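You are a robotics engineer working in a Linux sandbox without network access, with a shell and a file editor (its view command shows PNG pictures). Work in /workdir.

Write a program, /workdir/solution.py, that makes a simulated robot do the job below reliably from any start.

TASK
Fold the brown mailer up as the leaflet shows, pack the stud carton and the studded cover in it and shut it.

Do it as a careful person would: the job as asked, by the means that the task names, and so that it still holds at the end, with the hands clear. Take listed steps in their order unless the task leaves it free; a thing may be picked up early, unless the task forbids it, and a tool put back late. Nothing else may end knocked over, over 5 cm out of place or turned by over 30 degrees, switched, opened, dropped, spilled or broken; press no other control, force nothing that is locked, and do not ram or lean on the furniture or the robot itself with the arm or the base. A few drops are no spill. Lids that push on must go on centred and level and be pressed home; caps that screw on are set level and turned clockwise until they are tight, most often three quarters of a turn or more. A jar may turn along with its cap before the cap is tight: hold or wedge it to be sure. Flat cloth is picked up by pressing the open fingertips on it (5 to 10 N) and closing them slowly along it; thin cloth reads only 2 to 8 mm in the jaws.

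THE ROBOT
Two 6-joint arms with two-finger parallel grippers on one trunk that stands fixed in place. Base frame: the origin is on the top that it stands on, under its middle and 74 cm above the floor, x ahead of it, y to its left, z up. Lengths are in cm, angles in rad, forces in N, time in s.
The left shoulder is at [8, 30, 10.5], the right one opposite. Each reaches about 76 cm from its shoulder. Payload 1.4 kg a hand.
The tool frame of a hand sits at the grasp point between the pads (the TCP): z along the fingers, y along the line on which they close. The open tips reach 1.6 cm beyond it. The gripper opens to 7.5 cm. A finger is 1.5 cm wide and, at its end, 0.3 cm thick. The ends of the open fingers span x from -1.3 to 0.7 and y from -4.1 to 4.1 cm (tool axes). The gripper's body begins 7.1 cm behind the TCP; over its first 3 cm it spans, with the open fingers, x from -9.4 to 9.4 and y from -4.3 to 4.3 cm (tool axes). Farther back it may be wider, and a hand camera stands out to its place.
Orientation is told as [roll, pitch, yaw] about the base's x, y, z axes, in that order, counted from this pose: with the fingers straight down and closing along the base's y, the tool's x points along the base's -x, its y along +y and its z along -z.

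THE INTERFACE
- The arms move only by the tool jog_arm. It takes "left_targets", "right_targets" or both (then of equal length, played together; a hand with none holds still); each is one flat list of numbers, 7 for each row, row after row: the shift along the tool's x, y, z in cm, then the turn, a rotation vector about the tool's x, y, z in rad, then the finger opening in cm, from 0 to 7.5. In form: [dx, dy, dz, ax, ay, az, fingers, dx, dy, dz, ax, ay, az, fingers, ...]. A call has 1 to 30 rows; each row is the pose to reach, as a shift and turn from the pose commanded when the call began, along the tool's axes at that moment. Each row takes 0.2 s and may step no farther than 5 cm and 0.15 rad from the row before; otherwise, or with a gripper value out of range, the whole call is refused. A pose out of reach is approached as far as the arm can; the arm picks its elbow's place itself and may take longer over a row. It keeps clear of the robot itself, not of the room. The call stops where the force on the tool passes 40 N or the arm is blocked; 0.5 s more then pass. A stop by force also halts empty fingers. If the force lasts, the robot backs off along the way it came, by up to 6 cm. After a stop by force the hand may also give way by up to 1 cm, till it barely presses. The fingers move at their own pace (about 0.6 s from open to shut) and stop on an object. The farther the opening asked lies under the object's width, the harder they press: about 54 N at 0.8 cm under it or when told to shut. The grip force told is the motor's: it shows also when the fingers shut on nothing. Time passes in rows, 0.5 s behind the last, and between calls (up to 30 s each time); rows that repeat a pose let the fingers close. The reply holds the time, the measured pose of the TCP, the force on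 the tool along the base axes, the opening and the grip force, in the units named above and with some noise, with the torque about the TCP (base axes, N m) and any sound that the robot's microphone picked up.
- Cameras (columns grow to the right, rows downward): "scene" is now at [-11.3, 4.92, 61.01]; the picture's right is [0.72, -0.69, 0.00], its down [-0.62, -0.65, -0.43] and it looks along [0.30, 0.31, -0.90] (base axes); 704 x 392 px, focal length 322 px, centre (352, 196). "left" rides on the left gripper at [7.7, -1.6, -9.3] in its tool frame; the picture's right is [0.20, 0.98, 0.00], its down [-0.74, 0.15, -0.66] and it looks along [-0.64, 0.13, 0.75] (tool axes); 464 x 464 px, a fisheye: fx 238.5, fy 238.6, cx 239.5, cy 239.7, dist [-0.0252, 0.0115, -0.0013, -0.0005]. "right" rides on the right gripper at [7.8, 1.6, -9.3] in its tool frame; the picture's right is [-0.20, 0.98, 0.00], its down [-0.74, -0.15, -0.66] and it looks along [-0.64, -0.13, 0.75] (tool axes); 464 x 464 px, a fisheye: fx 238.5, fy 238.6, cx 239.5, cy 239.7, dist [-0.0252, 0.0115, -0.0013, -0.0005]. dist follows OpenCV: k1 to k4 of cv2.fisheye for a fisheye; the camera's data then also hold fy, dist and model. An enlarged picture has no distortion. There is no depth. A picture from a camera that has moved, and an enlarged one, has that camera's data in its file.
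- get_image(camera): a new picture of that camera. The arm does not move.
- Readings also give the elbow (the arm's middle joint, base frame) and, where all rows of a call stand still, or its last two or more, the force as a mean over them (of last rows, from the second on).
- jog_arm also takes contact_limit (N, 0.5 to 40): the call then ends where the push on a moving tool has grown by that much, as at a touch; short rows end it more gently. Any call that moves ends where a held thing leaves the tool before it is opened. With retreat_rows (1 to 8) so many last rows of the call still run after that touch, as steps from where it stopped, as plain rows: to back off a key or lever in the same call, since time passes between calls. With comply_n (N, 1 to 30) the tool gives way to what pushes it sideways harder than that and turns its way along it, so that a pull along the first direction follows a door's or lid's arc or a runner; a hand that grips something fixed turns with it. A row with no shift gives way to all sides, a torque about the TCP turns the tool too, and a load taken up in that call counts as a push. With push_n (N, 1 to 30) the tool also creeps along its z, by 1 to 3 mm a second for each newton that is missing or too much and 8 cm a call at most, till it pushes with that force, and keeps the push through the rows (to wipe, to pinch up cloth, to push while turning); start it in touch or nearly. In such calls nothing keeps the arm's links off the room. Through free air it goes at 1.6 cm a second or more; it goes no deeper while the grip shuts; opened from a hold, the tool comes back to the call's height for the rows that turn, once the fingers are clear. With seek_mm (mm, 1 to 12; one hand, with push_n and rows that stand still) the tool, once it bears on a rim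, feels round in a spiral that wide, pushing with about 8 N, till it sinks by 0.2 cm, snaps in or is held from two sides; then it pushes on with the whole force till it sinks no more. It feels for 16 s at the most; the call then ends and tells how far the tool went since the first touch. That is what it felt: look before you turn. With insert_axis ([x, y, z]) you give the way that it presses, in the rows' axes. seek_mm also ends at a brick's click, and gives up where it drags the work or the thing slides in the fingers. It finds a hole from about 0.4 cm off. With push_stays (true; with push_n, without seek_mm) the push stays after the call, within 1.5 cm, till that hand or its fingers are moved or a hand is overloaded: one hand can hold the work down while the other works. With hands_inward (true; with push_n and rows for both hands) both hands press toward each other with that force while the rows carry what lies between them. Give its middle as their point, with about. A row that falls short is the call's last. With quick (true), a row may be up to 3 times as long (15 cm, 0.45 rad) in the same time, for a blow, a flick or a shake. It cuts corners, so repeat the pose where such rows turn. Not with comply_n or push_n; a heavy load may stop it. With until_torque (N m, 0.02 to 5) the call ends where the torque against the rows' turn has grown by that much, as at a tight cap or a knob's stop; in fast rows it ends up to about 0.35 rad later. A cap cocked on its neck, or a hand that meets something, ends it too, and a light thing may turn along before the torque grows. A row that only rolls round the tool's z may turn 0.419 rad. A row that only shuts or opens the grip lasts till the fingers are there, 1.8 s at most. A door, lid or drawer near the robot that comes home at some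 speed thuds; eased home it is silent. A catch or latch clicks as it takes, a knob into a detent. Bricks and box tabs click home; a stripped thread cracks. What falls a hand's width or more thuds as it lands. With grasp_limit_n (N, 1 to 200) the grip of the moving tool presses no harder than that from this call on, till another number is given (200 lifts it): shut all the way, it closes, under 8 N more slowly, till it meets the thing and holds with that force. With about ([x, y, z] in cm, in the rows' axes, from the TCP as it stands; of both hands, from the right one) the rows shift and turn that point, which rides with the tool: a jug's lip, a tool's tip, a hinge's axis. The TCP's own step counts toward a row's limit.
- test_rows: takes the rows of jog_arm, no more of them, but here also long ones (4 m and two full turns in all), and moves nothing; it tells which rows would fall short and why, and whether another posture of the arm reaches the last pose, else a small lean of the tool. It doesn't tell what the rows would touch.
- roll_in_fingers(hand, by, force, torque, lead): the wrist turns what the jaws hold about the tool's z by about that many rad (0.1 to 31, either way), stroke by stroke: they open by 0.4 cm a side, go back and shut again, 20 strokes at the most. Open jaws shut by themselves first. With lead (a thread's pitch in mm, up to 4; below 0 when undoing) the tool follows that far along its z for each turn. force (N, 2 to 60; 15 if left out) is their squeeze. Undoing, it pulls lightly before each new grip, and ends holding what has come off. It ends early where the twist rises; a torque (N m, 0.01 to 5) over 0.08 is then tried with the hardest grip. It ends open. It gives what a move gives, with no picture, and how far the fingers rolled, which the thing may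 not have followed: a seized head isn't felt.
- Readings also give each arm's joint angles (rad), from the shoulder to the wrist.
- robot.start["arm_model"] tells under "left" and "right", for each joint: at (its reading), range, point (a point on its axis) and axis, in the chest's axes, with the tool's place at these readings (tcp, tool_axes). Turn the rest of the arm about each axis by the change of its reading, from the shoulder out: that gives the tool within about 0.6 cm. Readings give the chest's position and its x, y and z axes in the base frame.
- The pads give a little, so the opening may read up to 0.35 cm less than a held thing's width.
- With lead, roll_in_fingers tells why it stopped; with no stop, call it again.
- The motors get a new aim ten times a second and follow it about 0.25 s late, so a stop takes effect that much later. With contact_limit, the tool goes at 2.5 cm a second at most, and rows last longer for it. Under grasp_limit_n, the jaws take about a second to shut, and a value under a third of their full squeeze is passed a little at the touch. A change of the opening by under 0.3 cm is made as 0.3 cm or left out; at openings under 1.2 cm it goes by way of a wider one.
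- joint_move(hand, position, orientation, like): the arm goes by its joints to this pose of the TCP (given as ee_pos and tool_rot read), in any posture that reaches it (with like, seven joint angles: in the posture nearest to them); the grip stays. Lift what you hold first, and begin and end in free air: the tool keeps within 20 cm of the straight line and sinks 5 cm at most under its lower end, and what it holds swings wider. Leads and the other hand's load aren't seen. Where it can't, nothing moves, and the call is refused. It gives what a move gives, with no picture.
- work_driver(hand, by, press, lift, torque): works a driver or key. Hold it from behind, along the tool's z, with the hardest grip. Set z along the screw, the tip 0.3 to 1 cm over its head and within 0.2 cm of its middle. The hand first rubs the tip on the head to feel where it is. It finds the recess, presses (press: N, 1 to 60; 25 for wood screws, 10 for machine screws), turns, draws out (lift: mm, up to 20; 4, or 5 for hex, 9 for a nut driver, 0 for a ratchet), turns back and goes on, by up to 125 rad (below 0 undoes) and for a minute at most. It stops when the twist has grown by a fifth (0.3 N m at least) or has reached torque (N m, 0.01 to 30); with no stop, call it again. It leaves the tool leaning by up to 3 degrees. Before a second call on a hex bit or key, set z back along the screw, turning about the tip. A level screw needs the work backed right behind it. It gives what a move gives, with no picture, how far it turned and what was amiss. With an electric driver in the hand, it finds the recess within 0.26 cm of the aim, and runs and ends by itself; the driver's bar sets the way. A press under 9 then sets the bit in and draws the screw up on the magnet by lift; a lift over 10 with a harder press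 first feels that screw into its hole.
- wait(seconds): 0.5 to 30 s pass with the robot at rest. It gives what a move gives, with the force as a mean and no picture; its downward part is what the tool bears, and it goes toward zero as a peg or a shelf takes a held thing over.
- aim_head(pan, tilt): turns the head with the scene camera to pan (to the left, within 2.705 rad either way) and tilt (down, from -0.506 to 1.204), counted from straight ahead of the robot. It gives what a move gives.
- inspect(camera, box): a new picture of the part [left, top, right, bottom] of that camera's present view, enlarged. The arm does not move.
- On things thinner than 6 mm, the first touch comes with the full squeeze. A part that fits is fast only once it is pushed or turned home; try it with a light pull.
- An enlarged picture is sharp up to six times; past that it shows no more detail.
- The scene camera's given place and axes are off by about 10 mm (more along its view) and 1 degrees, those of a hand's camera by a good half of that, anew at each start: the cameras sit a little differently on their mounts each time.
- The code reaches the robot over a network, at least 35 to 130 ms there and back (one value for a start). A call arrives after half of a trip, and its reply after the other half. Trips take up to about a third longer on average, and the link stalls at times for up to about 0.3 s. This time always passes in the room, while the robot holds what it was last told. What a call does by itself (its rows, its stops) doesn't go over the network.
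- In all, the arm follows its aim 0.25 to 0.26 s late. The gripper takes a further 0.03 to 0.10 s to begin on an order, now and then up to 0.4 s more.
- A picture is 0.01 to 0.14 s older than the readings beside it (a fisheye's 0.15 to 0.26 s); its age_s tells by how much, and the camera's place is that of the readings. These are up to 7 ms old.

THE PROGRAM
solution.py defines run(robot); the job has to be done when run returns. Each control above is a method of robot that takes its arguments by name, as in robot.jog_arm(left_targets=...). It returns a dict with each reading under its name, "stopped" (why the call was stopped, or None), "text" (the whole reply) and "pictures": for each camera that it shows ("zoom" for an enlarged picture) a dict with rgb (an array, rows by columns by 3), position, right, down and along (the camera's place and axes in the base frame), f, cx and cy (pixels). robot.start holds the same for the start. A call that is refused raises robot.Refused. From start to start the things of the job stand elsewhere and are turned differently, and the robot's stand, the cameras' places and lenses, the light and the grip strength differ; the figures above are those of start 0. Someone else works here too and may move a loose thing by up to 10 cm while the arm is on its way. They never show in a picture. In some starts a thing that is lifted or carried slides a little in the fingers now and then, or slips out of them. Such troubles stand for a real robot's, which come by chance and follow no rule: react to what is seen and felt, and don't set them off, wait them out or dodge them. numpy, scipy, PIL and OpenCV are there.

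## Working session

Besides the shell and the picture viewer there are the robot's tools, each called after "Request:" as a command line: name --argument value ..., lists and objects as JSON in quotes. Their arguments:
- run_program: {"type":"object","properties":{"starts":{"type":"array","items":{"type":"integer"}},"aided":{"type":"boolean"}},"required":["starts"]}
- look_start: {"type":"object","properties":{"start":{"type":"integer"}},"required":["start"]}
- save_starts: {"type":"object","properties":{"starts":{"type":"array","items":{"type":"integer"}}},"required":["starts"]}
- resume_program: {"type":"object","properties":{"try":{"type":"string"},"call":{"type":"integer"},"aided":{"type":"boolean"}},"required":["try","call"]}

Start 0 reads:
time: 0.0
left_ee_pos: [39.62, 29.53, 12.75]
left_tool_rot: [-0.009, 0.009, 0.002]
left_ft_force: [0.4, 0.6, 0.2]
left_moment: [-0.01, -0.02, 0.01]
left_opening: 7.49
left_finger_force: 0.0
left_joint angles: [0.009, 0.436, 0.0, 1.285, 1.431, 1.562, 0.01]
left_elbow: [19.12, 29.91, 34.4]
right_ee_pos: [39.7, -29.58, 12.42]
right_tool_rot: [0.007, 0.016, -0.004]
right_ft_force: [-0.3, 0.0, 0.3]
right_moment: [0.01, -0.02, 0.0]
right_opening: 7.49
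right_finger_force: 0.1
right_joint angles: [0.007, 0.443, 0.0, 1.286, 1.426, 1.564, 0.01]
right_elbow: [19.3, -29.9, 34.39]
chest position: [0.01, -0.02, 10.51]
chest axes: [[1.0, 0.0, 0.0], [0.0, 1.0, 0.0], [0.0, 0.0, 1.0]]
head pan, tilt: [0.808, 1.122]
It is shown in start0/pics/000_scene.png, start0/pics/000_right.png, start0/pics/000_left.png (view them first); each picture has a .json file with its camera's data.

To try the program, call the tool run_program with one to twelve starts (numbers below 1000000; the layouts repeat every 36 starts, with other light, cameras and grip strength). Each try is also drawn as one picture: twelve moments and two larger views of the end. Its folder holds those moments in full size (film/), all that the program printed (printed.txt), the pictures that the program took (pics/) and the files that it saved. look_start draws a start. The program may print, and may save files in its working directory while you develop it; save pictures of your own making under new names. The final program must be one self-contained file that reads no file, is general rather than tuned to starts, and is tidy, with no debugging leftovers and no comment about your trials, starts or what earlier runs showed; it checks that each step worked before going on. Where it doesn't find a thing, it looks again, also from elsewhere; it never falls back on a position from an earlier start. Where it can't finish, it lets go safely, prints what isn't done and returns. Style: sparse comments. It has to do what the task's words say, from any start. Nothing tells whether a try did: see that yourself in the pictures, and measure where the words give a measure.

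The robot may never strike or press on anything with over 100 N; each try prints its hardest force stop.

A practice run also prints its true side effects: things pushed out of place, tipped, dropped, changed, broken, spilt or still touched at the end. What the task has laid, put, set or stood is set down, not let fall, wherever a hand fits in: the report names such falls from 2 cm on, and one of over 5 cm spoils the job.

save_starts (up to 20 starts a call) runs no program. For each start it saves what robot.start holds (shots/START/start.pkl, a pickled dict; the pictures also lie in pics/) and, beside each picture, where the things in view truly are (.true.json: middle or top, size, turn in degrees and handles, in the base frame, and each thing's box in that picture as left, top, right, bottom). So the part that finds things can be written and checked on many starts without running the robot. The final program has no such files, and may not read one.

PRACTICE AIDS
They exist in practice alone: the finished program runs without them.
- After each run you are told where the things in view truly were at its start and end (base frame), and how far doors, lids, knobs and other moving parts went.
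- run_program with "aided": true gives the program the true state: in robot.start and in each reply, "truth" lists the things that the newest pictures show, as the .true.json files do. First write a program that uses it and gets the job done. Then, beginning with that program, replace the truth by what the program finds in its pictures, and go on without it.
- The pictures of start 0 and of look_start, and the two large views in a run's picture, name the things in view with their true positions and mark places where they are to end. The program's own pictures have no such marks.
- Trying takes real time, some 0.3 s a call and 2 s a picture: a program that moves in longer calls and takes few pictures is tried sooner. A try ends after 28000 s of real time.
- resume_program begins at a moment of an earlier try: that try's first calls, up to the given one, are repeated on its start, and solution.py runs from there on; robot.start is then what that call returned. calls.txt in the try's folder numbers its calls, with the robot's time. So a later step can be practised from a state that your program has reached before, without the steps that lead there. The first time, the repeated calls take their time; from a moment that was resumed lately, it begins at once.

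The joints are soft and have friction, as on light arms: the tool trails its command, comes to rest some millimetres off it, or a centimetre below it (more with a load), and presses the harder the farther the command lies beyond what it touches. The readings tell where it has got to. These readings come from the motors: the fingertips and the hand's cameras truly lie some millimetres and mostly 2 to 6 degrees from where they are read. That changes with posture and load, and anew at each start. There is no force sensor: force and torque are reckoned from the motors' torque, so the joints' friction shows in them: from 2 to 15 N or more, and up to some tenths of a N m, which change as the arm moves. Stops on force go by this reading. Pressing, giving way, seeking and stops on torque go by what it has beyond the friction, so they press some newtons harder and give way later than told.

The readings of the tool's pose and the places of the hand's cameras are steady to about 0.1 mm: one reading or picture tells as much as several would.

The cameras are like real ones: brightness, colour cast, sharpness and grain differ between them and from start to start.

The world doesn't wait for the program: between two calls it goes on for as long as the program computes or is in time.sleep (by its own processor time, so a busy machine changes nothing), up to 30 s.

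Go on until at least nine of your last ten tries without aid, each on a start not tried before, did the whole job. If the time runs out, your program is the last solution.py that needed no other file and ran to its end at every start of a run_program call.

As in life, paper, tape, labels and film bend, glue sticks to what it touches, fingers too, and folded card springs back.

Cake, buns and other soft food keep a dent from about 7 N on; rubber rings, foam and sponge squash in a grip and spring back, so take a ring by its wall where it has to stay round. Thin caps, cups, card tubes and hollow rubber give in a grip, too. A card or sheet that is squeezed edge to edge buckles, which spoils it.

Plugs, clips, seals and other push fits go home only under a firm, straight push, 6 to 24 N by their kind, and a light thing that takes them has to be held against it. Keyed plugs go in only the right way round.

```bash
cd /workdir; ls -laR . | head -50; nproc; free -g; python3 -c "import cv2, numpy, scipy; print(cv2.__version__, numpy.__version__, scipy.__version__)"; pip list 2>/dev/null | head -50
```

```text
.:
total 16
drwxr-xr-x  4 agent agent 4096 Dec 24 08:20 .
drwxr-xr-x 22 root  root  4096 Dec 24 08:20 ..
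drwxr-xr-x  2 agent agent 4096 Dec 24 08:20 pics
drwxr-xr-x  3 agent agent 4096 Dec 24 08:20 start0

./pics:
total 8
drwxr-xr-x 2 agent agent 4096 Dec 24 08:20 .
drwxr-xr-x 4 agent agent 4096 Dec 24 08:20 ..

./start0:
total 12
drwxr-xr-x 3 agent agent 4096 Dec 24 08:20 .
drwxr-xr-x 4 agent agent 4096 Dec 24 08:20 ..
drwxr-xr-x 2 agent agent 4096 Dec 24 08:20 pics

./start0/pics:
total 1064
drwxr-xr-x 2 agent agent   4096 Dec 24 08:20 .
drwxr-xr-x 3 agent agent   4096 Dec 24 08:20 ..
-rw-r--r-- 1 agent agent    272 Jan  1  1970 000_left.json
-rw-r--r-- 1 agent agent 330313 Jan  1  1970 000_left.png
-rw-r--r-- 1 agent agent    270 Jan  1  1970 000_right.json
-rw-r--r-- 1 agent agent 289755 Jan  1  1970 000_right.png
-rw-r--r-- 1 agent agent    194 Jan  1  1970 000_scene.json
-rw-r--r-- 1 agent agent 442802 Jan  1  1970 000_scene.png
2
               total        used        free      shared  buff/cache   available
Mem:               3           0           3           0           0           3
Swap:              0           0           0
4.12.0 2.3.5 1.16.1
```

View /workdir/start0/pics/000_scene.png

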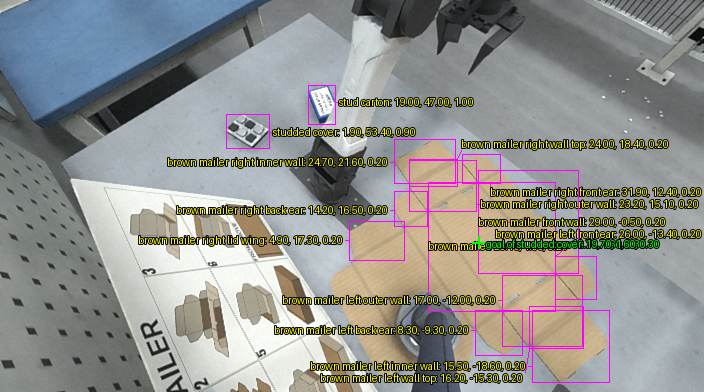

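View /workdir/start0/pics/000_left.png

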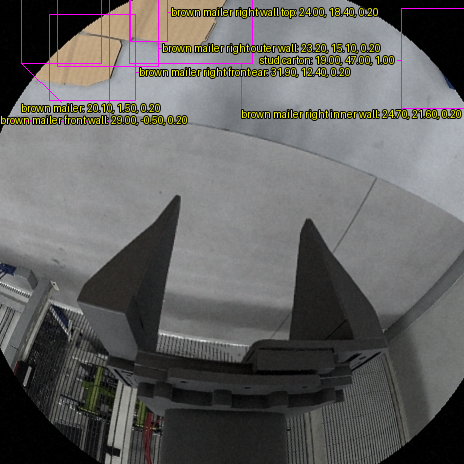

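View /workdir/start0/pics/000_right.png

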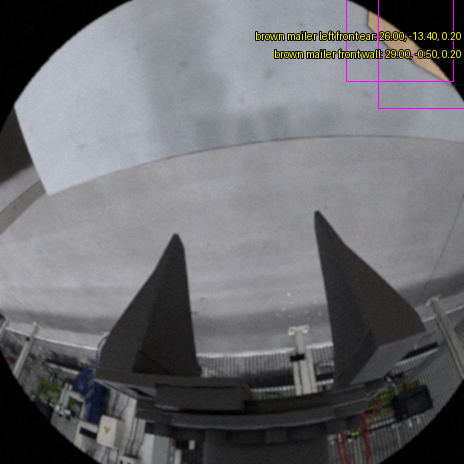

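Request:
save_starts --starts '[0,1,2,3,4,5,6,7,8,9,10,11,12,13,14,15,16,17]'

```text
shots/0: start.pkl, pics/000_scene.true.json, pics/000_right.true.json, pics/000_left.true.json
shots/1: start.pkl, pics/000_scene.true.json, pics/000_right.true.json, pics/000_left.true.json
shots/2: start.pkl, pics/000_scene.true.json, pics/000_right.true.json, pics/000_left.true.json
shots/3: start.pkl, pics/000_scene.true.json, pics/000_right.true.json, pics/000_left.true.json
shots/4: start.pkl, pics/000_scene.true.json, pics/000_right.true.json, pics/000_left.true.json
shots/5: start.pkl, pics/000_scene.true.json, pics/000_right.true.json, pics/000_left.true.json
shots/6: start.pkl, pics/000_scene.true.json, pics/000_right.true.json, pics/000_left.true.json
shots/7: start.pkl, pics/000_scene.true.json, pics/000_right.true.json, pics/000_left.true.json
shots/8: start.pkl, pics/000_scene.true.json, pics/000_right.true.json, pics/000_left.true.json
shots/9: start.pkl, pics/000_scene.true.json, pics/000_right.true.json, pics/000_left.true.json
shots/10: start.pkl, pics/000_scene.true.json, pics/000_right.true.json, pics/000_left.true.json
shots/11: start.pkl, pics/000_scene.true.json, pics/000_right.true.json, pics/000_left.true.json
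shots/12: start.pkl, pics/000_scene.true.json, pics/000_right.true.json, pics/000_left.true.json
shots/13: start.pkl, pics/000_scene.true.json, pics/000_right.true.json, pics/000_left.true.json
shots/14: start.pkl, pics/000_scene.true.json, pics/000_right.true.json, pics/000_left.true.json
shots/15: start.pkl, pics/000_scene.true.json, pics/000_right.true.json, pics/000_left.true.json
shots/16: start.pkl, pics/000_scene.true.json, pics/000_right.true.json, pics/000_left.true.json
shots/17: start.pkl, pics/000_scene.true.json, pics/000_right.true.json, pics/000_left.true.json
```

Request:
look_start --start 0

```text
time: 0.0
left_ee_pos: [39.62, 29.53, 12.75]
left_tool_rot: [-0.009, 0.009, 0.002]
left_ft_force: [0.4, 0.6, 0.2]
left_moment: [-0.01, -0.02, 0.01]
left_opening: 7.49
left_finger_force: 0.0
left_joint angles: [0.009, 0.436, 0.0, 1.285, 1.431, 1.562, 0.01]
left_elbow: [19.12, 29.91, 34.4]
right_ee_pos: [39.7, -29.58, 12.42]
right_tool_rot: [0.007, 0.016, -0.004]
right_ft_force: [-0.3, 0.0, 0.3]
right_moment: [0.01, -0.02, 0.0]
right_opening: 7.49
right_finger_force: 0.1
right_joint angles: [0.007, 0.443, 0.0, 1.286, 1.426, 1.564, 0.01]
right_elbow: [19.3, -29.9, 34.39]
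chest position: [0.01, -0.02, 10.51]
chest axes: [[1.0, 0.0, 0.0], [0.0, 1.0, 0.0], [0.0, 0.0, 1.0]]
head pan, tilt: [0.808, 1.122]
pictures: runs/002_start0/pics/000_scene.png, runs/002_start0/pics/000_right.png, runs/002_start0/pics/000_left.png
```

```bash
cd /workdir; cat start0/pics/*.json; python3 -m pip list 2>/dev/null; python3 --version; which gcc g++ cc
```

```text
{"position": [31.95, 27.89, 22.28], "right": [-0.2057, 0.9786, -0.0076], "down": [0.7447, 0.1615, 0.6476], "along": [0.635, 0.1275, -0.762], "f": 238.5, "cx": 239.5, "cy": 239.7, "fy": 238.6, "dist": [-0.0252, 0.0115, -0.0013, -0.0005], "model": "fisheye", "age_s": 0.231}{"position": [32.02, -28.1, 21.91], "right": [0.2063, 0.9785, 0.0034], "down": [0.7487, -0.16, 0.6433], "along": [0.63, -0.1302, -0.7656], "f": 238.5, "cx": 239.5, "cy": 239.7, "fy": 238.6, "dist": [-0.0252, 0.0115, -0.0013, -0.0005], "model": "fisheye", "age_s": 0.235}{"position": [-11.3, 4.92, 61.01], "right": [0.7233, -0.6905, 0.0], "down": [-0.6223, -0.6519, -0.4332], "along": [0.2991, 0.3134, -0.9013], "f": 322.3, "cx": 352.0, "cy": 196.0, "age_s": 0.016}Python 3.13.15which: no gcc in (/usr/local/sbin:/usr/local/bin:/usr/sbin:/usr/bin:/sbin:/bin)
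which: no g++ in (/usr/local/sbin:/usr/local/bin:/usr/sbin:/usr/bin:/sbin:/bin)
which: no cc in (/usr/local/sbin:/usr/local/bin:/usr/sbin:/usr/bin:/sbin:/bin)
```

```bash
cd /workdir; ls -R shots/0 runs; python3 -c "
import json,pickle
print(json.dumps(json.load(open('shots/0/pics/000_scene.true.json')),indent=None))
s=pickle.load(open('shots/0/start.pkl','rb'))
for k,v in s.items():
    if k!='pictures': print(k,':',v)
print({k:{a:(b if a!='rgb' else b.shape) for a,b in v.items()} for k,v in s['pictures'].items()})
"; python3 -c "help('modules')" 2>/dev/null | tr -s ' ' '\n' | grep -v '^_' | tr '\n' ' '
```

```text
runs:
002_start0

runs/002_start0:
pics

runs/002_start0/pics:
000_left.json
000_left.png
000_right.json
000_right.png
000_scene.json
000_scene.png

shots/0:
pics
start.pkl

shots/0/pics:
000_left.json
000_left.png
000_left.true.json
000_right.json
000_right.png
000_right.true.json
000_scene.json
000_scene.png
000_scene.true.json
{"time_s": 0.0, "things": [{"name": "brown mailer", "centre": [20.1, 1.5, 0.2], "size": [21.6, 12.3, 0.3], "yaw": 77.0, "tilt": 0, "foot_top_z": [0.0, 0.3], "box": [428, 182, 555, 311]}, {"name": "stud carton", "centre": [19.0, 47.0, 1.0], "size": [8.5, 5.0, 2.0], "yaw": 67.0, "tilt": 0, "foot_top_z": [0.0, 2.0], "box": [308, 85, 335, 124]}, {"name": "brown mailer inside", "top": [19.7, 1.6, 0.3], "size": [17.2, 9.6], "yaw": 77.0}, {"name": "studded cover", "centre": [1.9, 53.4, 0.9], "size": [7.8, 5.4, 1.8], "yaw": -77.0, "tilt": 0, "foot_top_z": [0.0, 1.8], "box": [226, 114, 269, 148]}, {"name": "brown mailer right inner wall", "centre": [24.7, 21.6, 0.2], "handles": [[25.2, 23.8, 0.2]], "moves": "turns", "axis": [0.97, -0.22, 0.0], "pivot": [24.0, 18.7, 0.2], "now": 0.0, "shut_open": [90.0, 0.0], "box": [394, 139, 455, 183]}, {"name":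 "brown mailer right front ear", "centre": [31.9, 12.4, 0.2], "handles": [[32.0, 14.6, 0.2]], "moves": "turns", "axis": [0.97, -0.22, 0.0], "pivot": [31.5, 9.7, 0.2], "now": -0.0, "shut_open": [90.0, 0.0], "box": [462, 154, 500, 183]}, {"name": "brown mailer right wall top", "centre": [24.0, 18.4, 0.2], "moves": "turns", "axis": [0.97, -0.22, 0.0], "pivot": [23.9, 18.0, 0.2], "now": 0.0, "shut_open": [90.0, 0.0], "box": [409, 159, 457, 186]}, {"name": "brown mailer left front ear", "centre": [26.0, -13.4, 0.2], "handles": [[25.1, -15.5, 0.2]], "moves": "turns", "axis": [-0.97, 0.22, 0.0], "pivot": [26.8, -10.8, 0.2], "now": -0.0, "shut_open": [90.0, 0.0], "box": [555, 256, 596, 299]}, {"name": "brown mailer right outer wall", "centre": [23.2, 15.1, 0.2], "moves": "turns", "axis": [0.97, -0.22, 0.0], "pivot": [22.5, 12.1, 0.2], "now": 0.0, "shut_open": [90.0, 0.0], "box": [409, 160, 476, 211]}, {"name": "brown mailer left inner wall", "centre": [15.5, -18.6, 0.2], "handles": [[15.0, -20.7, 0.2]], "moves": "turns", "axis": [-0.97, 0.22, 0.0], "pivot": [16.1, -15.6, 0.2], "now": 0.0, "shut_open": [90.0, 0.0], "box": [532, 310, 609, 382]}, {"name": "brown mailer left wall top", "centre": [16.2, -15.3, 0.2], "moves": "turns", "axis": [-0.97, 0.22, 0.0], "pivot": [16.3, -15.0, 0.2], "now": 0.0, "shut_open": [90.0, 0.0], "box": [529, 306, 583, 348]}, {"name": "brown mailer right back ear", "centre": [14.2, 16.5, 0.2], "handles": [[15.1, 18.5, 0.2]], "moves": "turns", "axis": [0.97, -0.22, 0.0], "pivot": [13.4, 13.8, 0.2], "now": 0.0, "shut_open": [90.0, 0.0], "box": [394, 191, 427, 226]}, {"name": "brown mailer left outer wall", "centre": [17.0, -12.0, 0.2], "moves": "turns", "axis": [-0.97, 0.22, 0.0], "pivot": [17.7, -9.0, 0.2], "now": 0.0, "shut_open": [90.0, 0.0], "box": [502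, 275, 582, 346]}, {"name": "brown mailer front wall", "centre": [29.0, -0.5, 0.2], "moves": "turns", "axis": [-0.22, -0.97, 0.0], "pivot": [26.1, 0.1, 0.2], "now": 0.0, "shut_open": [90.0, 0.0], "box": [478, 170, 578, 273]}, {"name": "brown mailer right lid wing", "centre": [4.9, 17.3, 0.2], "handles": [[4.1, 19.7, 0.2]], "moves": "turns", "axis": [0.97, -0.22, 0.0], "pivot": [4.6, 15.0, 0.2], "now": 0.0, "shut_open": [90.0, 0.0], "box": [349, 221, 404, 260]}, {"name": "brown mailer left back ear", "centre": [8.3, -9.3, 0.2], "handles": [[8.2, -11.6, 0.2]], "moves": "turns", "axis": [-0.97, 0.22, 0.0], "pivot": [8.7, -6.6, 0.2], "now": 0.0, "shut_open": [90.0, 0.0], "box": [475, 310, 522, 355]}]}
stopped : None
text : time: 0.0
left_ee_pos: [39.62, 29.53, 12.75]
left_tool_rot: [-0.009, 0.009, 0.002]
left_ft_force: [0.4, 0.6, 0.2]
left_moment: [-0.01, -0.02, 0.01]
left_opening: 7.49
left_finger_force: 0.0
left_joint angles: [0.009, 0.436, 0.0, 1.285, 1.431, 1.562, 0.01]
left_elbow: [19.12, 29.91, 34.4]
right_ee_pos: [39.7, -29.58, 12.42]
right_tool_rot: [0.007, 0.016, -0.004]
right_ft_force: [-0.3, 0.0, 0.3]
right_moment: [0.01, -0.02, 0.0]
right_opening: 7.49
right_finger_force: 0.1
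right_joint angles: [0.007, 0.443, 0.0, 1.286, 1.426, 1.564, 0.01]
right_elbow: [19.3, -29.9, 34.39]
chest position: [0.01, -0.02, 10.51]
chest axes: [[1.0, 0.0, 0.0], [0.0, 1.0, 0.0], [0.0, 0.0, 1.0]]
head pan, tilt: [0.808, 1.122]
time : 0.0
left_ee_pos : [39.62, 29.53, 12.75]
left_tool_rot : [-0.009, 0.009, 0.002]
left_ft_force : [0.4, 0.6, 0.2]
left_moment : [-0.01, -0.02, 0.01]
left_opening : 7.49
left_finger_force : 0.0
left_joint angles : [0.009, 0.436, 0.0, 1.285, 1.431, 1.562, 0.01]
left_elbow : [19.12, 29.91, 34.4]
right_ee_pos : [39.7, -29.58, 12.42]
right_tool_rot : [0.007, 0.016, -0.004]
right_ft_force : [-0.3, 0.0, 0.3]
right_moment : [0.01, -0.02, 0.0]
right_opening : 7.49
right_finger_force : 0.1
right_joint angles : [0.007, 0.443, 0.0, 1.286, 1.426, 1.564, 0.01]
right_elbow : [19.3, -29.9, 34.39]
chest position : [0.01, -0.02, 10.51]
chest axes : [[1.0, 0.0, 0.0], [0.0, 1.0, 0.0], [0.0, 0.0, 1.0]]
head pan, tilt : [0.808, 1.122]
arm_model : {'left': {'at': [0.0082, 0.43546, 0.0, 1.28404, 1.431, 1.56172, 0.01012], 'range': [[-2.58309, 3.01942], [-1.53589, 2.05949], [0.0, 0.0], [0.03491, 3.05433], [-1.53589, 1.53589], [0.03491, 3.10669], [-2.05949, 2.05949]], 'point': [[6.0, 30.0, -4.09], [8.0, 29.98, 0.0], [8.0, 29.98, 0.0], [19.14, 29.89, 23.94], [44.25, 29.68, 26.24], [48.14, 29.65, 18.81], [44.16, 29.65, 15.31]], 'axis': [[0.0, 0.0, -1.0], [0.0082, 1.0, 0.0], [0.0, 0.0, 0.0], [0.0082, 1.0, 0.0], [0.0082, 1.0, 0.0], [0.9999, -0.0082, -0.009], [0.009, 0.0091, 0.9999]], 'slides': [False, False, False, False, False, False, False], 'tcp': [39.64, 29.53, 2.25], 'tool_axes': [[-1.0, -0.0019, 0.0091], [-0.002, 1.0, -0.009], [-0.009, -0.0091, -0.9999]]}, 'right': {'at': [0.00716, 0.44331, 0.0, 1.28718, 1.42646, 1.56312, 0.011], 'range': [[-2.58309, 3.01942], [-1.53589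, 2.05949], [0.0, 0.0], [0.03491, 3.05433], [-1.53589, 1.53589], [0.03491, 3.10669], [-2.05949, 2.05949]], 'point': [[6.0, -30.0, -4.09], [8.0, -29.98, 0.0], [8.0, -29.98, 0.0], [19.32, -29.9, 23.85], [44.47, -29.72, 25.88], [48.3, -29.7, 18.42], [44.3, -29.7, 14.95]], 'axis': [[0.0, 0.0, 1.0], [-0.0071, 1.0, 0.0], [0.0, 0.0, 0.0], [-0.0071, 1.0, 0.0], [-0.0071, 1.0, 0.0], [-0.9999, -0.0071, 0.0154], [-0.0155, 0.0076, -0.9999]], 'slides': [False, False, False, False, False, False, False], 'tcp': [39.7, -29.58, 1.92], 'tool_axes': [[-0.9999, 0.004, 0.0155], [0.0041, 1.0, 0.0075], [-0.0155, 0.0076, -0.9999]]}}
{'scene': {'position': array([-11.3 ,   4.92,  61.01]), 'right': array([ 0.7233, -0.6905,  0.    ]), 'down': array([-0.6223, -0.6519, -0.4332]), 'along': array([ 0.2991,  0.3134, -0.9013]), 'f': 322.3, 'cx': 352.0, 'cy': 196.0, 'age_s': 0.016, 'rgb': (392, 704, 3)}, 'right': {'position': array([ 32.02, -28.1 ,  21.91]), 'right': array([0.2063, 0.9785, 0.0034]), 'down': array([ 0.7487, -0.16  ,  0.6433]), 'along': array([ 0.63  , -0.1302, -0.7656]), 'f': 238.5, 'cx': 239.5, 'cy': 239.7, 'fy': 238.6, 'dist': array([-0.0252,  0.0115, -0.0013, -0.0005]), 'model': 'fisheye', 'age_s': 0.235, 'rgb': (464, 464, 3)}, 'left': {'position': array([31.95, 27.89, 22.28]), 'right': array([-0.2057,  0.9786, -0.0076]), 'down': array([0.7447, 0.1615, 0.6476]), 'along': array([ 0.635 ,  0.1275, -0.762 ]), 'f': 238.5, 'cx': 239.5, 'cy': 239.7, 'fy': 238.6, 'dist': array([-0.0252,  0.0115, -0.0013, -0.0005]), 'model': 'fisheye', 'age_s': 0.231, 'rgb': (464, 464, 3)}}
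 Please wait a moment while I gather a list of all available modules... OpenGL fcntl readline PIL filecmp reprlib fileinput resource fnmatch rlcompleter fractions robot_link fsspec runpy ftplib sched functools scipy gc secrets genericpath select getopt selectors getpass shelve gettext shlex glfw shutil glob signal graphlib site grp smtplib gzip socket hashlib socketserver heapq sqlite3 hmac sre_compile html sre_constants http sre_parse idlelib ssl imaplib stat importlib statistics importlib_resources string inspect stringprep io struct ipaddress subprocess abc itertools symtable absl json sys antigravity keyword sysconfig argparse linecache syslog array locale tabnanny ast logging tarfile asyncio lzma tempfile atexit mailbox termios base64 marshal test bdb math textwrap binascii mimetypes this bisect mmap threading builtins modulefinder time bz2 mujoco timeit cProfile multiprocessing tkinter calendar netrc token cmath ntpath tokenize cmd nturl2path tomllib code numbers trace codecs numpy traceback codeop opcode tracemalloc collections operator tty colorsys optparse turtle compileall os turtledemo concurrent pathlib types configparser pdb typing contextlib pickle typing_extensions contextvars pickletools unicodedata copy pkgutil unittest copyreg platform urllib csv plistlib uuid ctypes poplib venv curses posix warnings cv2 posixpath wave dataclasses pprint weakref datetime profile webbrowser dbm pstats wsgiref decimal pty xml difflib pwd xmlrpc dis py_compile xxlimited doctest pyclbr xxlimited_35 email pydoc xxsubtype encodings pydoc_data zipapp ensurepip pyexpat zipfile enum queue zipimport errno quopri zipp etils random zlib faulthandler re zoneinfo Enter any module name to get more help. Or, type "modules spam" to search for modules whose name or summary contain the string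 "spam". 
```

Request:
save_starts --starts '[18,19,20,21,22,23,24,25,26,27,28,29,30,31,32,33,34,35]'

```text
shots/18: start.pkl, pics/000_scene.true.json, pics/000_right.true.json, pics/000_left.true.json
shots/19: start.pkl, pics/000_scene.true.json, pics/000_right.true.json, pics/000_left.true.json
shots/20: start.pkl, pics/000_scene.true.json, pics/000_right.true.json, pics/000_left.true.json
shots/21: start.pkl, pics/000_scene.true.json, pics/000_right.true.json, pics/000_left.true.json
shots/22: start.pkl, pics/000_scene.true.json, pics/000_right.true.json, pics/000_left.true.json
shots/23: start.pkl, pics/000_scene.true.json, pics/000_right.true.json, pics/000_left.true.json
shots/24: start.pkl, pics/000_scene.true.json, pics/000_right.true.json, pics/000_left.true.json
shots/25: start.pkl, pics/000_scene.true.json, pics/000_right.true.json, pics/000_left.true.json
shots/26: start.pkl, pics/000_scene.true.json, pics/000_right.true.json, pics/000_left.true.json
shots/27: start.pkl, pics/000_scene.true.json, pics/000_right.true.json, pics/000_left.true.json
shots/28: start.pkl, pics/000_scene.true.json, pics/000_right.true.json, pics/000_left.true.json
shots/29: start.pkl, pics/000_scene.true.json, pics/000_right.true.json, pics/000_left.true.json
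shots/30: start.pkl, pics/000_scene.true.json, pics/000_right.true.json, pics/000_left.true.json
shots/31: start.pkl, pics/000_scene.true.json, pics/000_right.true.json, pics/000_left.true.json
shots/32: start.pkl, pics/000_scene.true.json, pics/000_right.true.json, pics/000_left.true.json
shots/33: start.pkl, pics/000_scene.true.json, pics/000_right.true.json, pics/000_left.true.json
shots/34: start.pkl, pics/000_scene.true.json, pics/000_right.true.json, pics/000_left.true.json
shots/35: start.pkl, pics/000_scene.true.json, pics/000_right.true.json, pics/000_left.true.json
```

```bash
cd /workdir; mkdir -p dev viz; cat > dev/mont.py <<'E'
import sys, cv2, numpy as np
def mont(files, out, cols=3, scale=1.0, labels=None):
    ims=[cv2.imread(f) if isinstance(f,str) else f for f in files]
    h=max(i.shape[0] for i in ims); w=max(i.shape[1] for i in ims)
    rows=(len(ims)+cols-1)//cols
    M=np.zeros((rows*h,cols*w,3),np.uint8)
    for k,i in enumerate(ims):
        r,c=divmod(k,cols)
        M[r*h:r*h+i.shape[0],c*w:c*w+i.shape[1]]=i
        l=labels[k] if labels else (files[k].split('/')[-1] if isinstance(files[k],str) else str(k))
        cv2.putText(M,str(l),(c*w+4,r*h+int(16/scale)),0,0.5/scale,(0,255,255),max(1,int(1/scale)))
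    if scale!=1: M=cv2.resize(M,None,fx=scale,fy=scale,interpolation=cv2.INTER_AREA)
    cv2.imwrite(out,M)
if __name__=='__main__':
    mont(sys.argv[4:],sys.argv[1],int(sys.argv[2]),float(sys.argv[3]))
E
python3 - <<'E'
import sys; sys.path.insert(0,'dev')
from mont import *
import json,pickle
mont([f'shots/{i}/pics/000_scene.png' for i in range(12)],'viz/a.png',3,0.9,list(map(str,range(12))))
for i in range(36):
    T={}
    for c in ['scene','left','right']:
        for t in json.load(open(f'shots/{i}/pics/000_{c}.true.json'))['things']: T[t['name']]=t
    s=pickle.load(open(f'shots/{i}/start.pkl','rb'))
    print(i,s['head pan, tilt'],s['left_ee_pos'],[(n[:9],t.get('centre')[:2],t.get('size'),t.get('yaw')) for n,t in sorted(T.items()) if 'moves' not in t and 'inside' not in n])
E
```

```text
0 [0.808, 1.122] [39.62, 29.53, 12.75] [('brown mai', [20.1, 1.5], [21.6, 12.3, 0.3], 77.0), ('stud cart', [19.0, 47.0], [8.5, 5.0, 2.0], 67.0), ('studded c', [1.9, 53.4], [7.8, 5.4, 1.8], -77.0)]
1 [-0.052, 1.072] [39.72, 29.54, 12.71] [('brown mai', [22.3, -21.3], [21.6, 12.3, 0.3], 79.0), ('stud cart', [30.4, 9.0], [8.5, 5.0, 2.0], -151.0), ('studded c', [22.8, 29.6], [7.8, 5.4, 1.8], 40.0)]
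2 [-0.379, 1.176] [39.68, 29.54, 12.66] [('brown mai', [25.8, -18.5], [21.6, 12.3, 0.3], 121.0), ('stud cart', [21.8, 22.0], [8.5, 5.0, 2.0], -54.0), ('studded c', [27.5, 9.0], [7.8, 5.4, 1.8], -57.0)]
3 [0.311, 1.035] [26.2, 47.49, 12.29] [('brown mai', [23.9, -15.9], [21.6, 12.3, 0.3], 67.0), ('stud cart', [19.2, 35.8], [8.5, 5.0, 2.0], 60.0), ('studded c', [22.1, 14.0], [7.8, 5.4, 1.8], 98.0)]
4 [0.511, 1.023] [39.47, 29.53, 12.13] [('brown mai', [22.8, 8.7], [21.6, 12.3, 0.3], 63.0), ('stud cart', [27.4, 37.9], [8.5, 5.0, 2.0], -33.0), ('studded c', [10.5, 47.9], [7.8, 5.4, 1.8], 165.0)]
5 [-0.424, 0.939] [39.73, 29.52, 12.15] [('brown mai', [26.8, -17.3], [21.6, 12.3, 0.3], 60.0), ('stud cart', [22.3, 13.2], [8.5, 5.0, 2.0], -66.0), ('studded c', [34.4, 15.8], [7.8, 5.4, 1.8], -45.0)]
6 [0.012, 1.178] [39.64, 29.56, 12.16] [('brown mai', [28.5, -24.1], [21.6, 12.3, 0.3], 91.0), ('stud cart', [6.6, 10.4], [8.5, 5.0, 2.0], -171.0), ('studded c', [18.7, 18.7], [7.8, 5.4, 1.8], 89.0)]
7 [0.07, 1.14] [39.62, 29.53, 12.12] [('brown mai', [24.2, -25.1], [21.6, 12.3, 0.3], 126.0), ('stud cart', [21.5, 24.7], [8.5, 5.0, 2.0], -105.0), ('studded c', [9.8, 10.5], [7.8, 5.4, 1.8], 144.0)]
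8 [0.564, 0.942] [39.68, 29.5, 12.09] [('brown mai', [26.9, 20.3], [21.6, 12.3, 0.3], 83.0), ('stud cart', [5.1, 57.8], [8.5, 5.0, 2.0], 126.0), ('studded c', [9.7, 46.7], [7.8, 5.4, 1.8], -170.0)]
9 [-0.009, 1.201] [39.69, 29.5, 12.08] [('brown mai', [18.9, -11.0], [21.6, 12.3, 0.3], -158.0), ('stud cart', [27.0, 32.0], [8.5, 5.0, 2.0], -154.0), ('studded c', [15.5, 12.9], [7.8, 5.4, 1.8], 127.0)]
10 [0.782, 1.112] [18.95, 62.78, 11.92] [('brown mai', [17.2, 2.7], [21.6, 12.3, 0.3], 125.0), ('stud cart', [25.6, 35.0], [8.5, 5.0, 2.0], -15.0), ('studded c', [18.9, 45.4], [7.8, 5.4, 1.8], -97.0)]
11 [-0.476, 1.038] [39.27, 29.59, 11.57] [('brown mai', [21.0, -22.4], [21.6, 12.3, 0.3], 105.0), ('stud cart', [29.8, 4.1], [8.5, 5.0, 2.0], -123.0), ('studded c', [14.4, 15.2], [7.8, 5.4, 1.8], 114.0)]
12 [0.597, 1.045] [6.98, 57.12, 11.35] [('brown mai', [28.0, 10.0], [21.6, 12.3, 0.3], 94.0), ('leaflet', [-16.3, 29.6], [42.0, 19.3, 26.5], 93.0), ('stud cart', [18.5, 71.1], [8.5, 5.0, 2.0], 103.0), ('studded c', [22.4, 43.1], [7.8, 5.4, 1.8], -146.0)]
13 [0.527, 1.026] [19.06, 62.81, 11.52] [('brown mai', [21.8, 1.4], [21.6, 12.3, 0.3], 79.0), ('stud cart', [9.1, 60.9], [8.5, 5.0, 2.0], -2.0), ('studded c', [19.3, 36.6], [7.8, 5.4, 1.8], -129.0)]
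14 [-0.351, 1.173] [39.63, 29.52, 12.16] [('brown mai', [33.7, -28.2], [21.6, 12.3, 0.3], 125.0), ('stud cart', [18.8, 11.1], [8.5, 5.0, 2.0], -136.0), ('studded c', [27.8, -2.2], [7.8, 5.4, 1.8], -30.0)]
15 [-0.072, 1.201] [39.66, 29.47, 12.11] [('brown mai', [29.7, -29.5], [21.6, 12.3, 0.3], 101.0), ('stud cart', [19.0, 23.3], [8.5, 5.0, 2.0], -130.0), ('studded c', [35.0, 12.8], [7.8, 5.4, 1.8], -165.0)]
16 [0.003, 0.932] [39.69, 29.59, 12.15] [('brown mai', [26.4, -26.4], [21.6, 12.3, 0.3], 73.0), ('stud cart', [16.3, 17.2], [8.5, 5.0, 2.0], -74.0), ('studded c', [26.8, 12.6], [7.8, 5.4, 1.8], -78.0)]
17 [-0.361, 0.935] [39.7, 29.6, 12.63] [('brown mai', [34.4, -29.3], [21.6, 12.3, 0.3], 98.0), ('stud cart', [31.1, 11.6], [8.5, 5.0, 2.0], -49.0), ('studded c', [26.9, 24.1], [7.8, 5.4, 1.8], 31.0)]
18 [0.094, 0.927] [39.74, 29.55, 12.13] [('brown mai', [26.7, -18.7], [21.6, 12.3, 0.3], 60.0), ('stud cart', [36.2, 31.5], [8.5, 5.0, 2.0], -72.0), ('studded c', [22.2, 20.9], [7.8, 5.4, 1.8], -74.0)]
19 [0.902, 1.084] [39.74, 29.59, 12.72] [('brown mai', [21.5, 20.4], [21.6, 12.3, 0.3], 104.0), ('stud cart', [24.8, 50.9], [8.5, 5.0, 2.0], 153.0), ('studded c', [6.6, 61.9], [7.8, 5.4, 1.8], 128.0)]
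20 [-0.178, 1.103] [39.81, 29.53, 10.75] [('brown mai', [22.5, -15.7], [21.6, 12.3, 0.3], 58.0), ('stud cart', [29.9, 26.7], [8.5, 5.0, 2.0], 173.0), ('studded c', [15.9, 19.3], [7.8, 5.4, 1.8], -136.0)]
21 [0.951, 1.114] [18.97, 62.77, 11.92] [('brown mai', [28.5, 20.9], [21.6, 12.3, 0.3], 64.0), ('stud cart', [6.1, 66.2], [8.5, 5.0, 2.0], 6.0), ('studded c', [30.5, 54.9], [7.8, 5.4, 1.8], 9.0)]
22 [0.145, 1.086] [39.62, 29.55, 12.11] [('brown mai', [24.6, -22.7], [21.6, 12.3, 0.3], 114.0), ('stud cart', [26.6, 26.5], [8.5, 5.0, 2.0], 107.0), ('studded c', [13.6, 10.0], [7.8, 5.4, 1.8], 82.0)]
23 [0.991, 0.897] [39.75, 29.55, 12.25] [('brown mai', [24.5, 21.9], [21.6, 12.3, 0.3], 123.0), ('stud cart', [28.5, 60.8], [8.5, 5.0, 2.0], -171.0), ('studded c', [2.6, 64.3], [7.8, 5.4, 1.8], 138.0)]
24 [-0.651, 1.047] [39.4, 29.52, 12.97] [('brown mai', [23.2, -36.6], [21.6, 12.3, 0.3], 115.0), ('stud cart', [23.4, 6.0], [8.5, 5.0, 2.0], -138.0), ('studded c', [-0.2, -17.8], [7.8, 5.4, 1.8], 25.0)]
25 [0.421, 1.121] [39.55, 29.52, 12.1] [('brown mai', [21.1, 2.3], [21.6, 12.3, 0.3], 63.0), ('stud cart', [23.9, 33.3], [8.5, 5.0, 2.0], -125.0), ('studded c', [-1.2, 46.1], [7.8, 5.4, 1.8], 129.0)]
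26 [-0.106, 0.998] [39.77, 29.55, 12.66] [('brown mai', [26.4, -22.0], [21.6, 12.3, 0.3], 127.0), ('stud cart', [25.6, 30.4], [8.5, 5.0, 2.0], 88.0), ('studded c', [14.8, 20.1], [7.8, 5.4, 1.8], 20.0)]
27 [-0.408, 1.061] [39.22, 29.54, 12.34] [('brown mai', [24.6, -15.9], [21.6, 12.3, 0.3], 67.0), ('stud cart', [33.8, 16.1], [8.5, 5.0, 2.0], 52.0), ('studded c', [10.6, 14.2], [7.8, 5.4, 1.8], -47.0)]
28 [-0.332, 1.019] [39.66, 29.59, 12.71] [('brown mai', [24.7, -32.0], [21.6, 12.3, 0.3], 78.0), ('stud cart', [16.2, 14.6], [8.5, 5.0, 2.0], 56.0), ('studded c', [25.3, 0.8], [7.8, 5.4, 1.8], 128.0)]
29 [0.003, 0.962] [39.65, 29.59, 12.73] [('brown mai', [25.3, -25.6], [21.6, 12.3, 0.3], 101.0), ('stud cart', [30.6, 15.2], [8.5, 5.0, 2.0], -111.0), ('studded c', [27.7, 29.9], [7.8, 5.4, 1.8], -13.0)]
30 [1.073, 1.084] [39.76, 29.5, 12.28] [('brown mai', [23.7, 21.5], [21.6, 12.3, 0.3], 72.0), ('stud cart', [11.2, 59.9], [8.5, 5.0, 2.0], 43.0), ('studded c', [34.8, 64.5], [7.8, 5.4, 1.8], -11.0)]
31 [0.325, 0.941] [7.0, 57.11, 12.44] [('brown mai', [21.8, 9.6], [21.6, 12.3, 0.3], 119.0), ('stud cart', [10.9, 49.0], [8.5, 5.0, 2.0], -80.0), ('studded c', [27.2, 45.3], [7.8, 5.4, 1.8], -156.0)]
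32 [0.89, 1.119] [39.73, 29.54, 12.78] [('brown mai', [23.8, 21.7], [21.6, 12.3, 0.3], 62.0), ('stud cart', [16.9, 56.7], [8.5, 5.0, 2.0], -139.0), ('studded c', [2.5, 56.3], [7.8, 5.4, 1.8], -2.0)]
33 [-0.511, 1.023] [39.71, 29.56, 12.73] [('brown mai', [26.5, -24.0], [21.6, 12.3, 0.3], 65.0), ('stud cart', [11.7, -1.1], [8.5, 5.0, 2.0], -62.0), ('studded c', [19.1, 12.8], [7.8, 5.4, 1.8], 156.0)]
34 [-0.017, 1.189] [39.64, 29.52, 12.71] [('brown mai', [26.1, -32.3], [21.6, 12.3, 0.3], 97.0), ('stud cart', [22.3, 20.5], [8.5, 5.0, 2.0], 139.0), ('studded c', [9.8, -10.7], [7.8, 5.4, 1.8], -130.0)]
35 [0.798, 0.991] [18.91, 62.85, 11.43] [('brown mai', [19.5, 10.8], [21.6, 12.3, 0.3], 74.0), ('stud cart', [11.7, 67.2], [8.5, 5.0, 2.0], -95.0), ('studded c', [17.1, 43.5], [7.8, 5.4, 1.8], -65.0)]
```

View /workdir/viz/a.png

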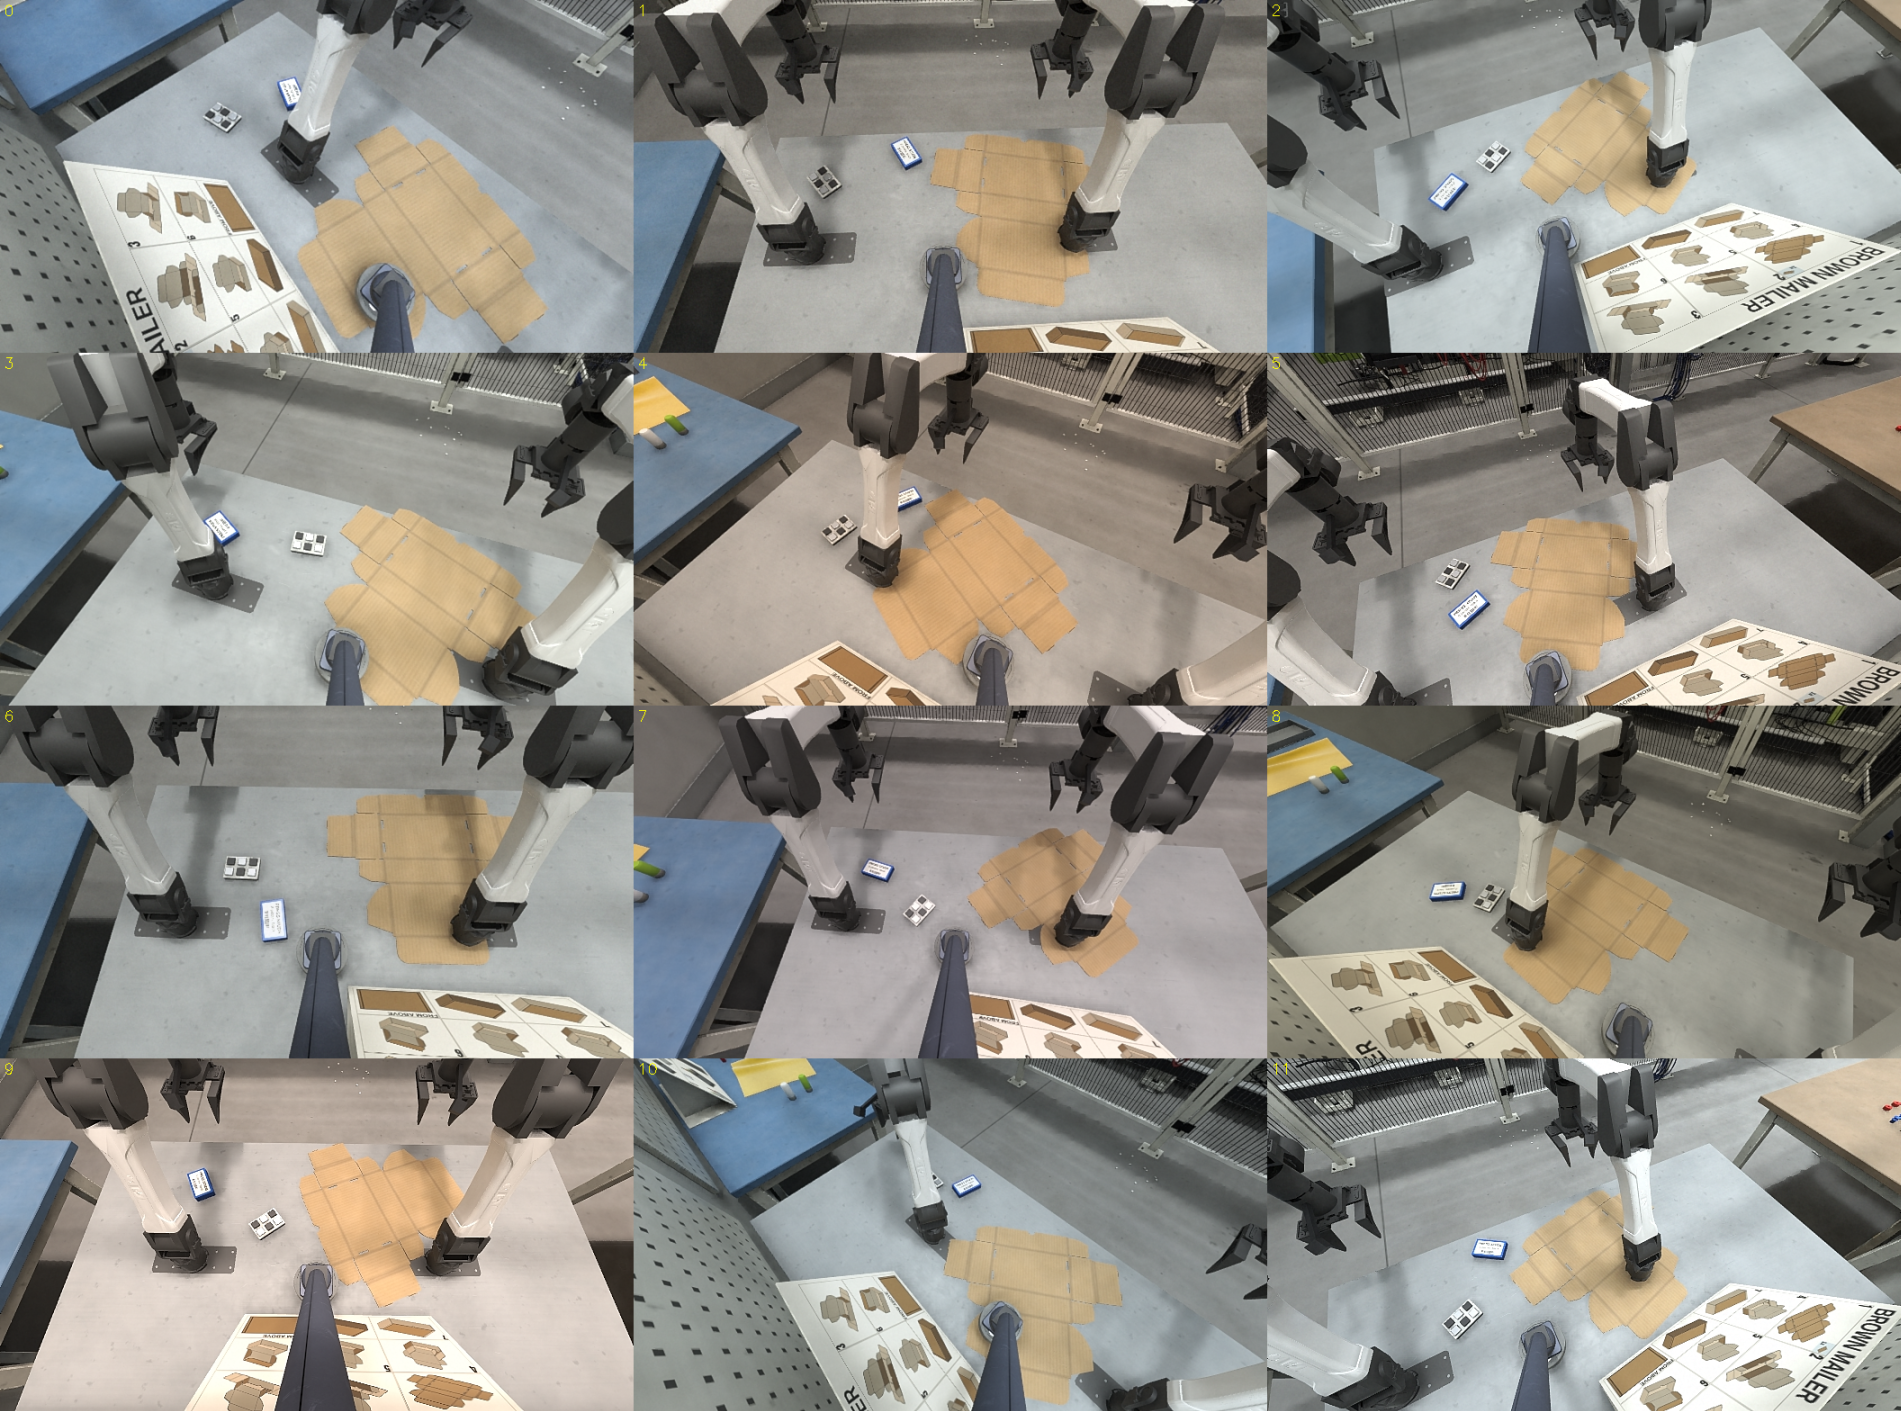

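```bash
cd /workdir; cat > solution.py <<'E'
import numpy as np, os, sys, json
def run(robot):
    print(os.getcwd(), sys.version)
    print([a for a in dir(robot) if not a.startswith('_')])
    for pan,tilt in [(-1.8,1.2),(-2.3,1.0)]:
        r=robot.aim_head(pan=pan,tilt=tilt)
        print(r['text'], r['pictures'].keys())
        r=robot.get_image(camera='scene')
        print(json.dumps(r.get('truth')))
    r=robot.aim_head(pan=-1.8,tilt=1.1)
    for b in [[200,0,600,392],[300,40,500,200],[300,150,550,392]]:
        r=robot.inspect(camera='scene',box=b)
        print({k:v for k,v in r['pictures']['zoom'].items() if k!='rgb'}, r['pictures']['zoom']['rgb'].shape)
    r=robot.aim_head(pan=-0.6,tilt=1.15)
    r=robot.get_image(camera='scene')
    print(json.dumps(r.get('truth')))
    r=robot.inspect(camera='scene',box=[200,50,500,350])
    r=robot.aim_head(pan=0,tilt=1.0)
    r=robot.get_image(camera='scene')
    print(r['text'])
E
```

```text
(no output)
```

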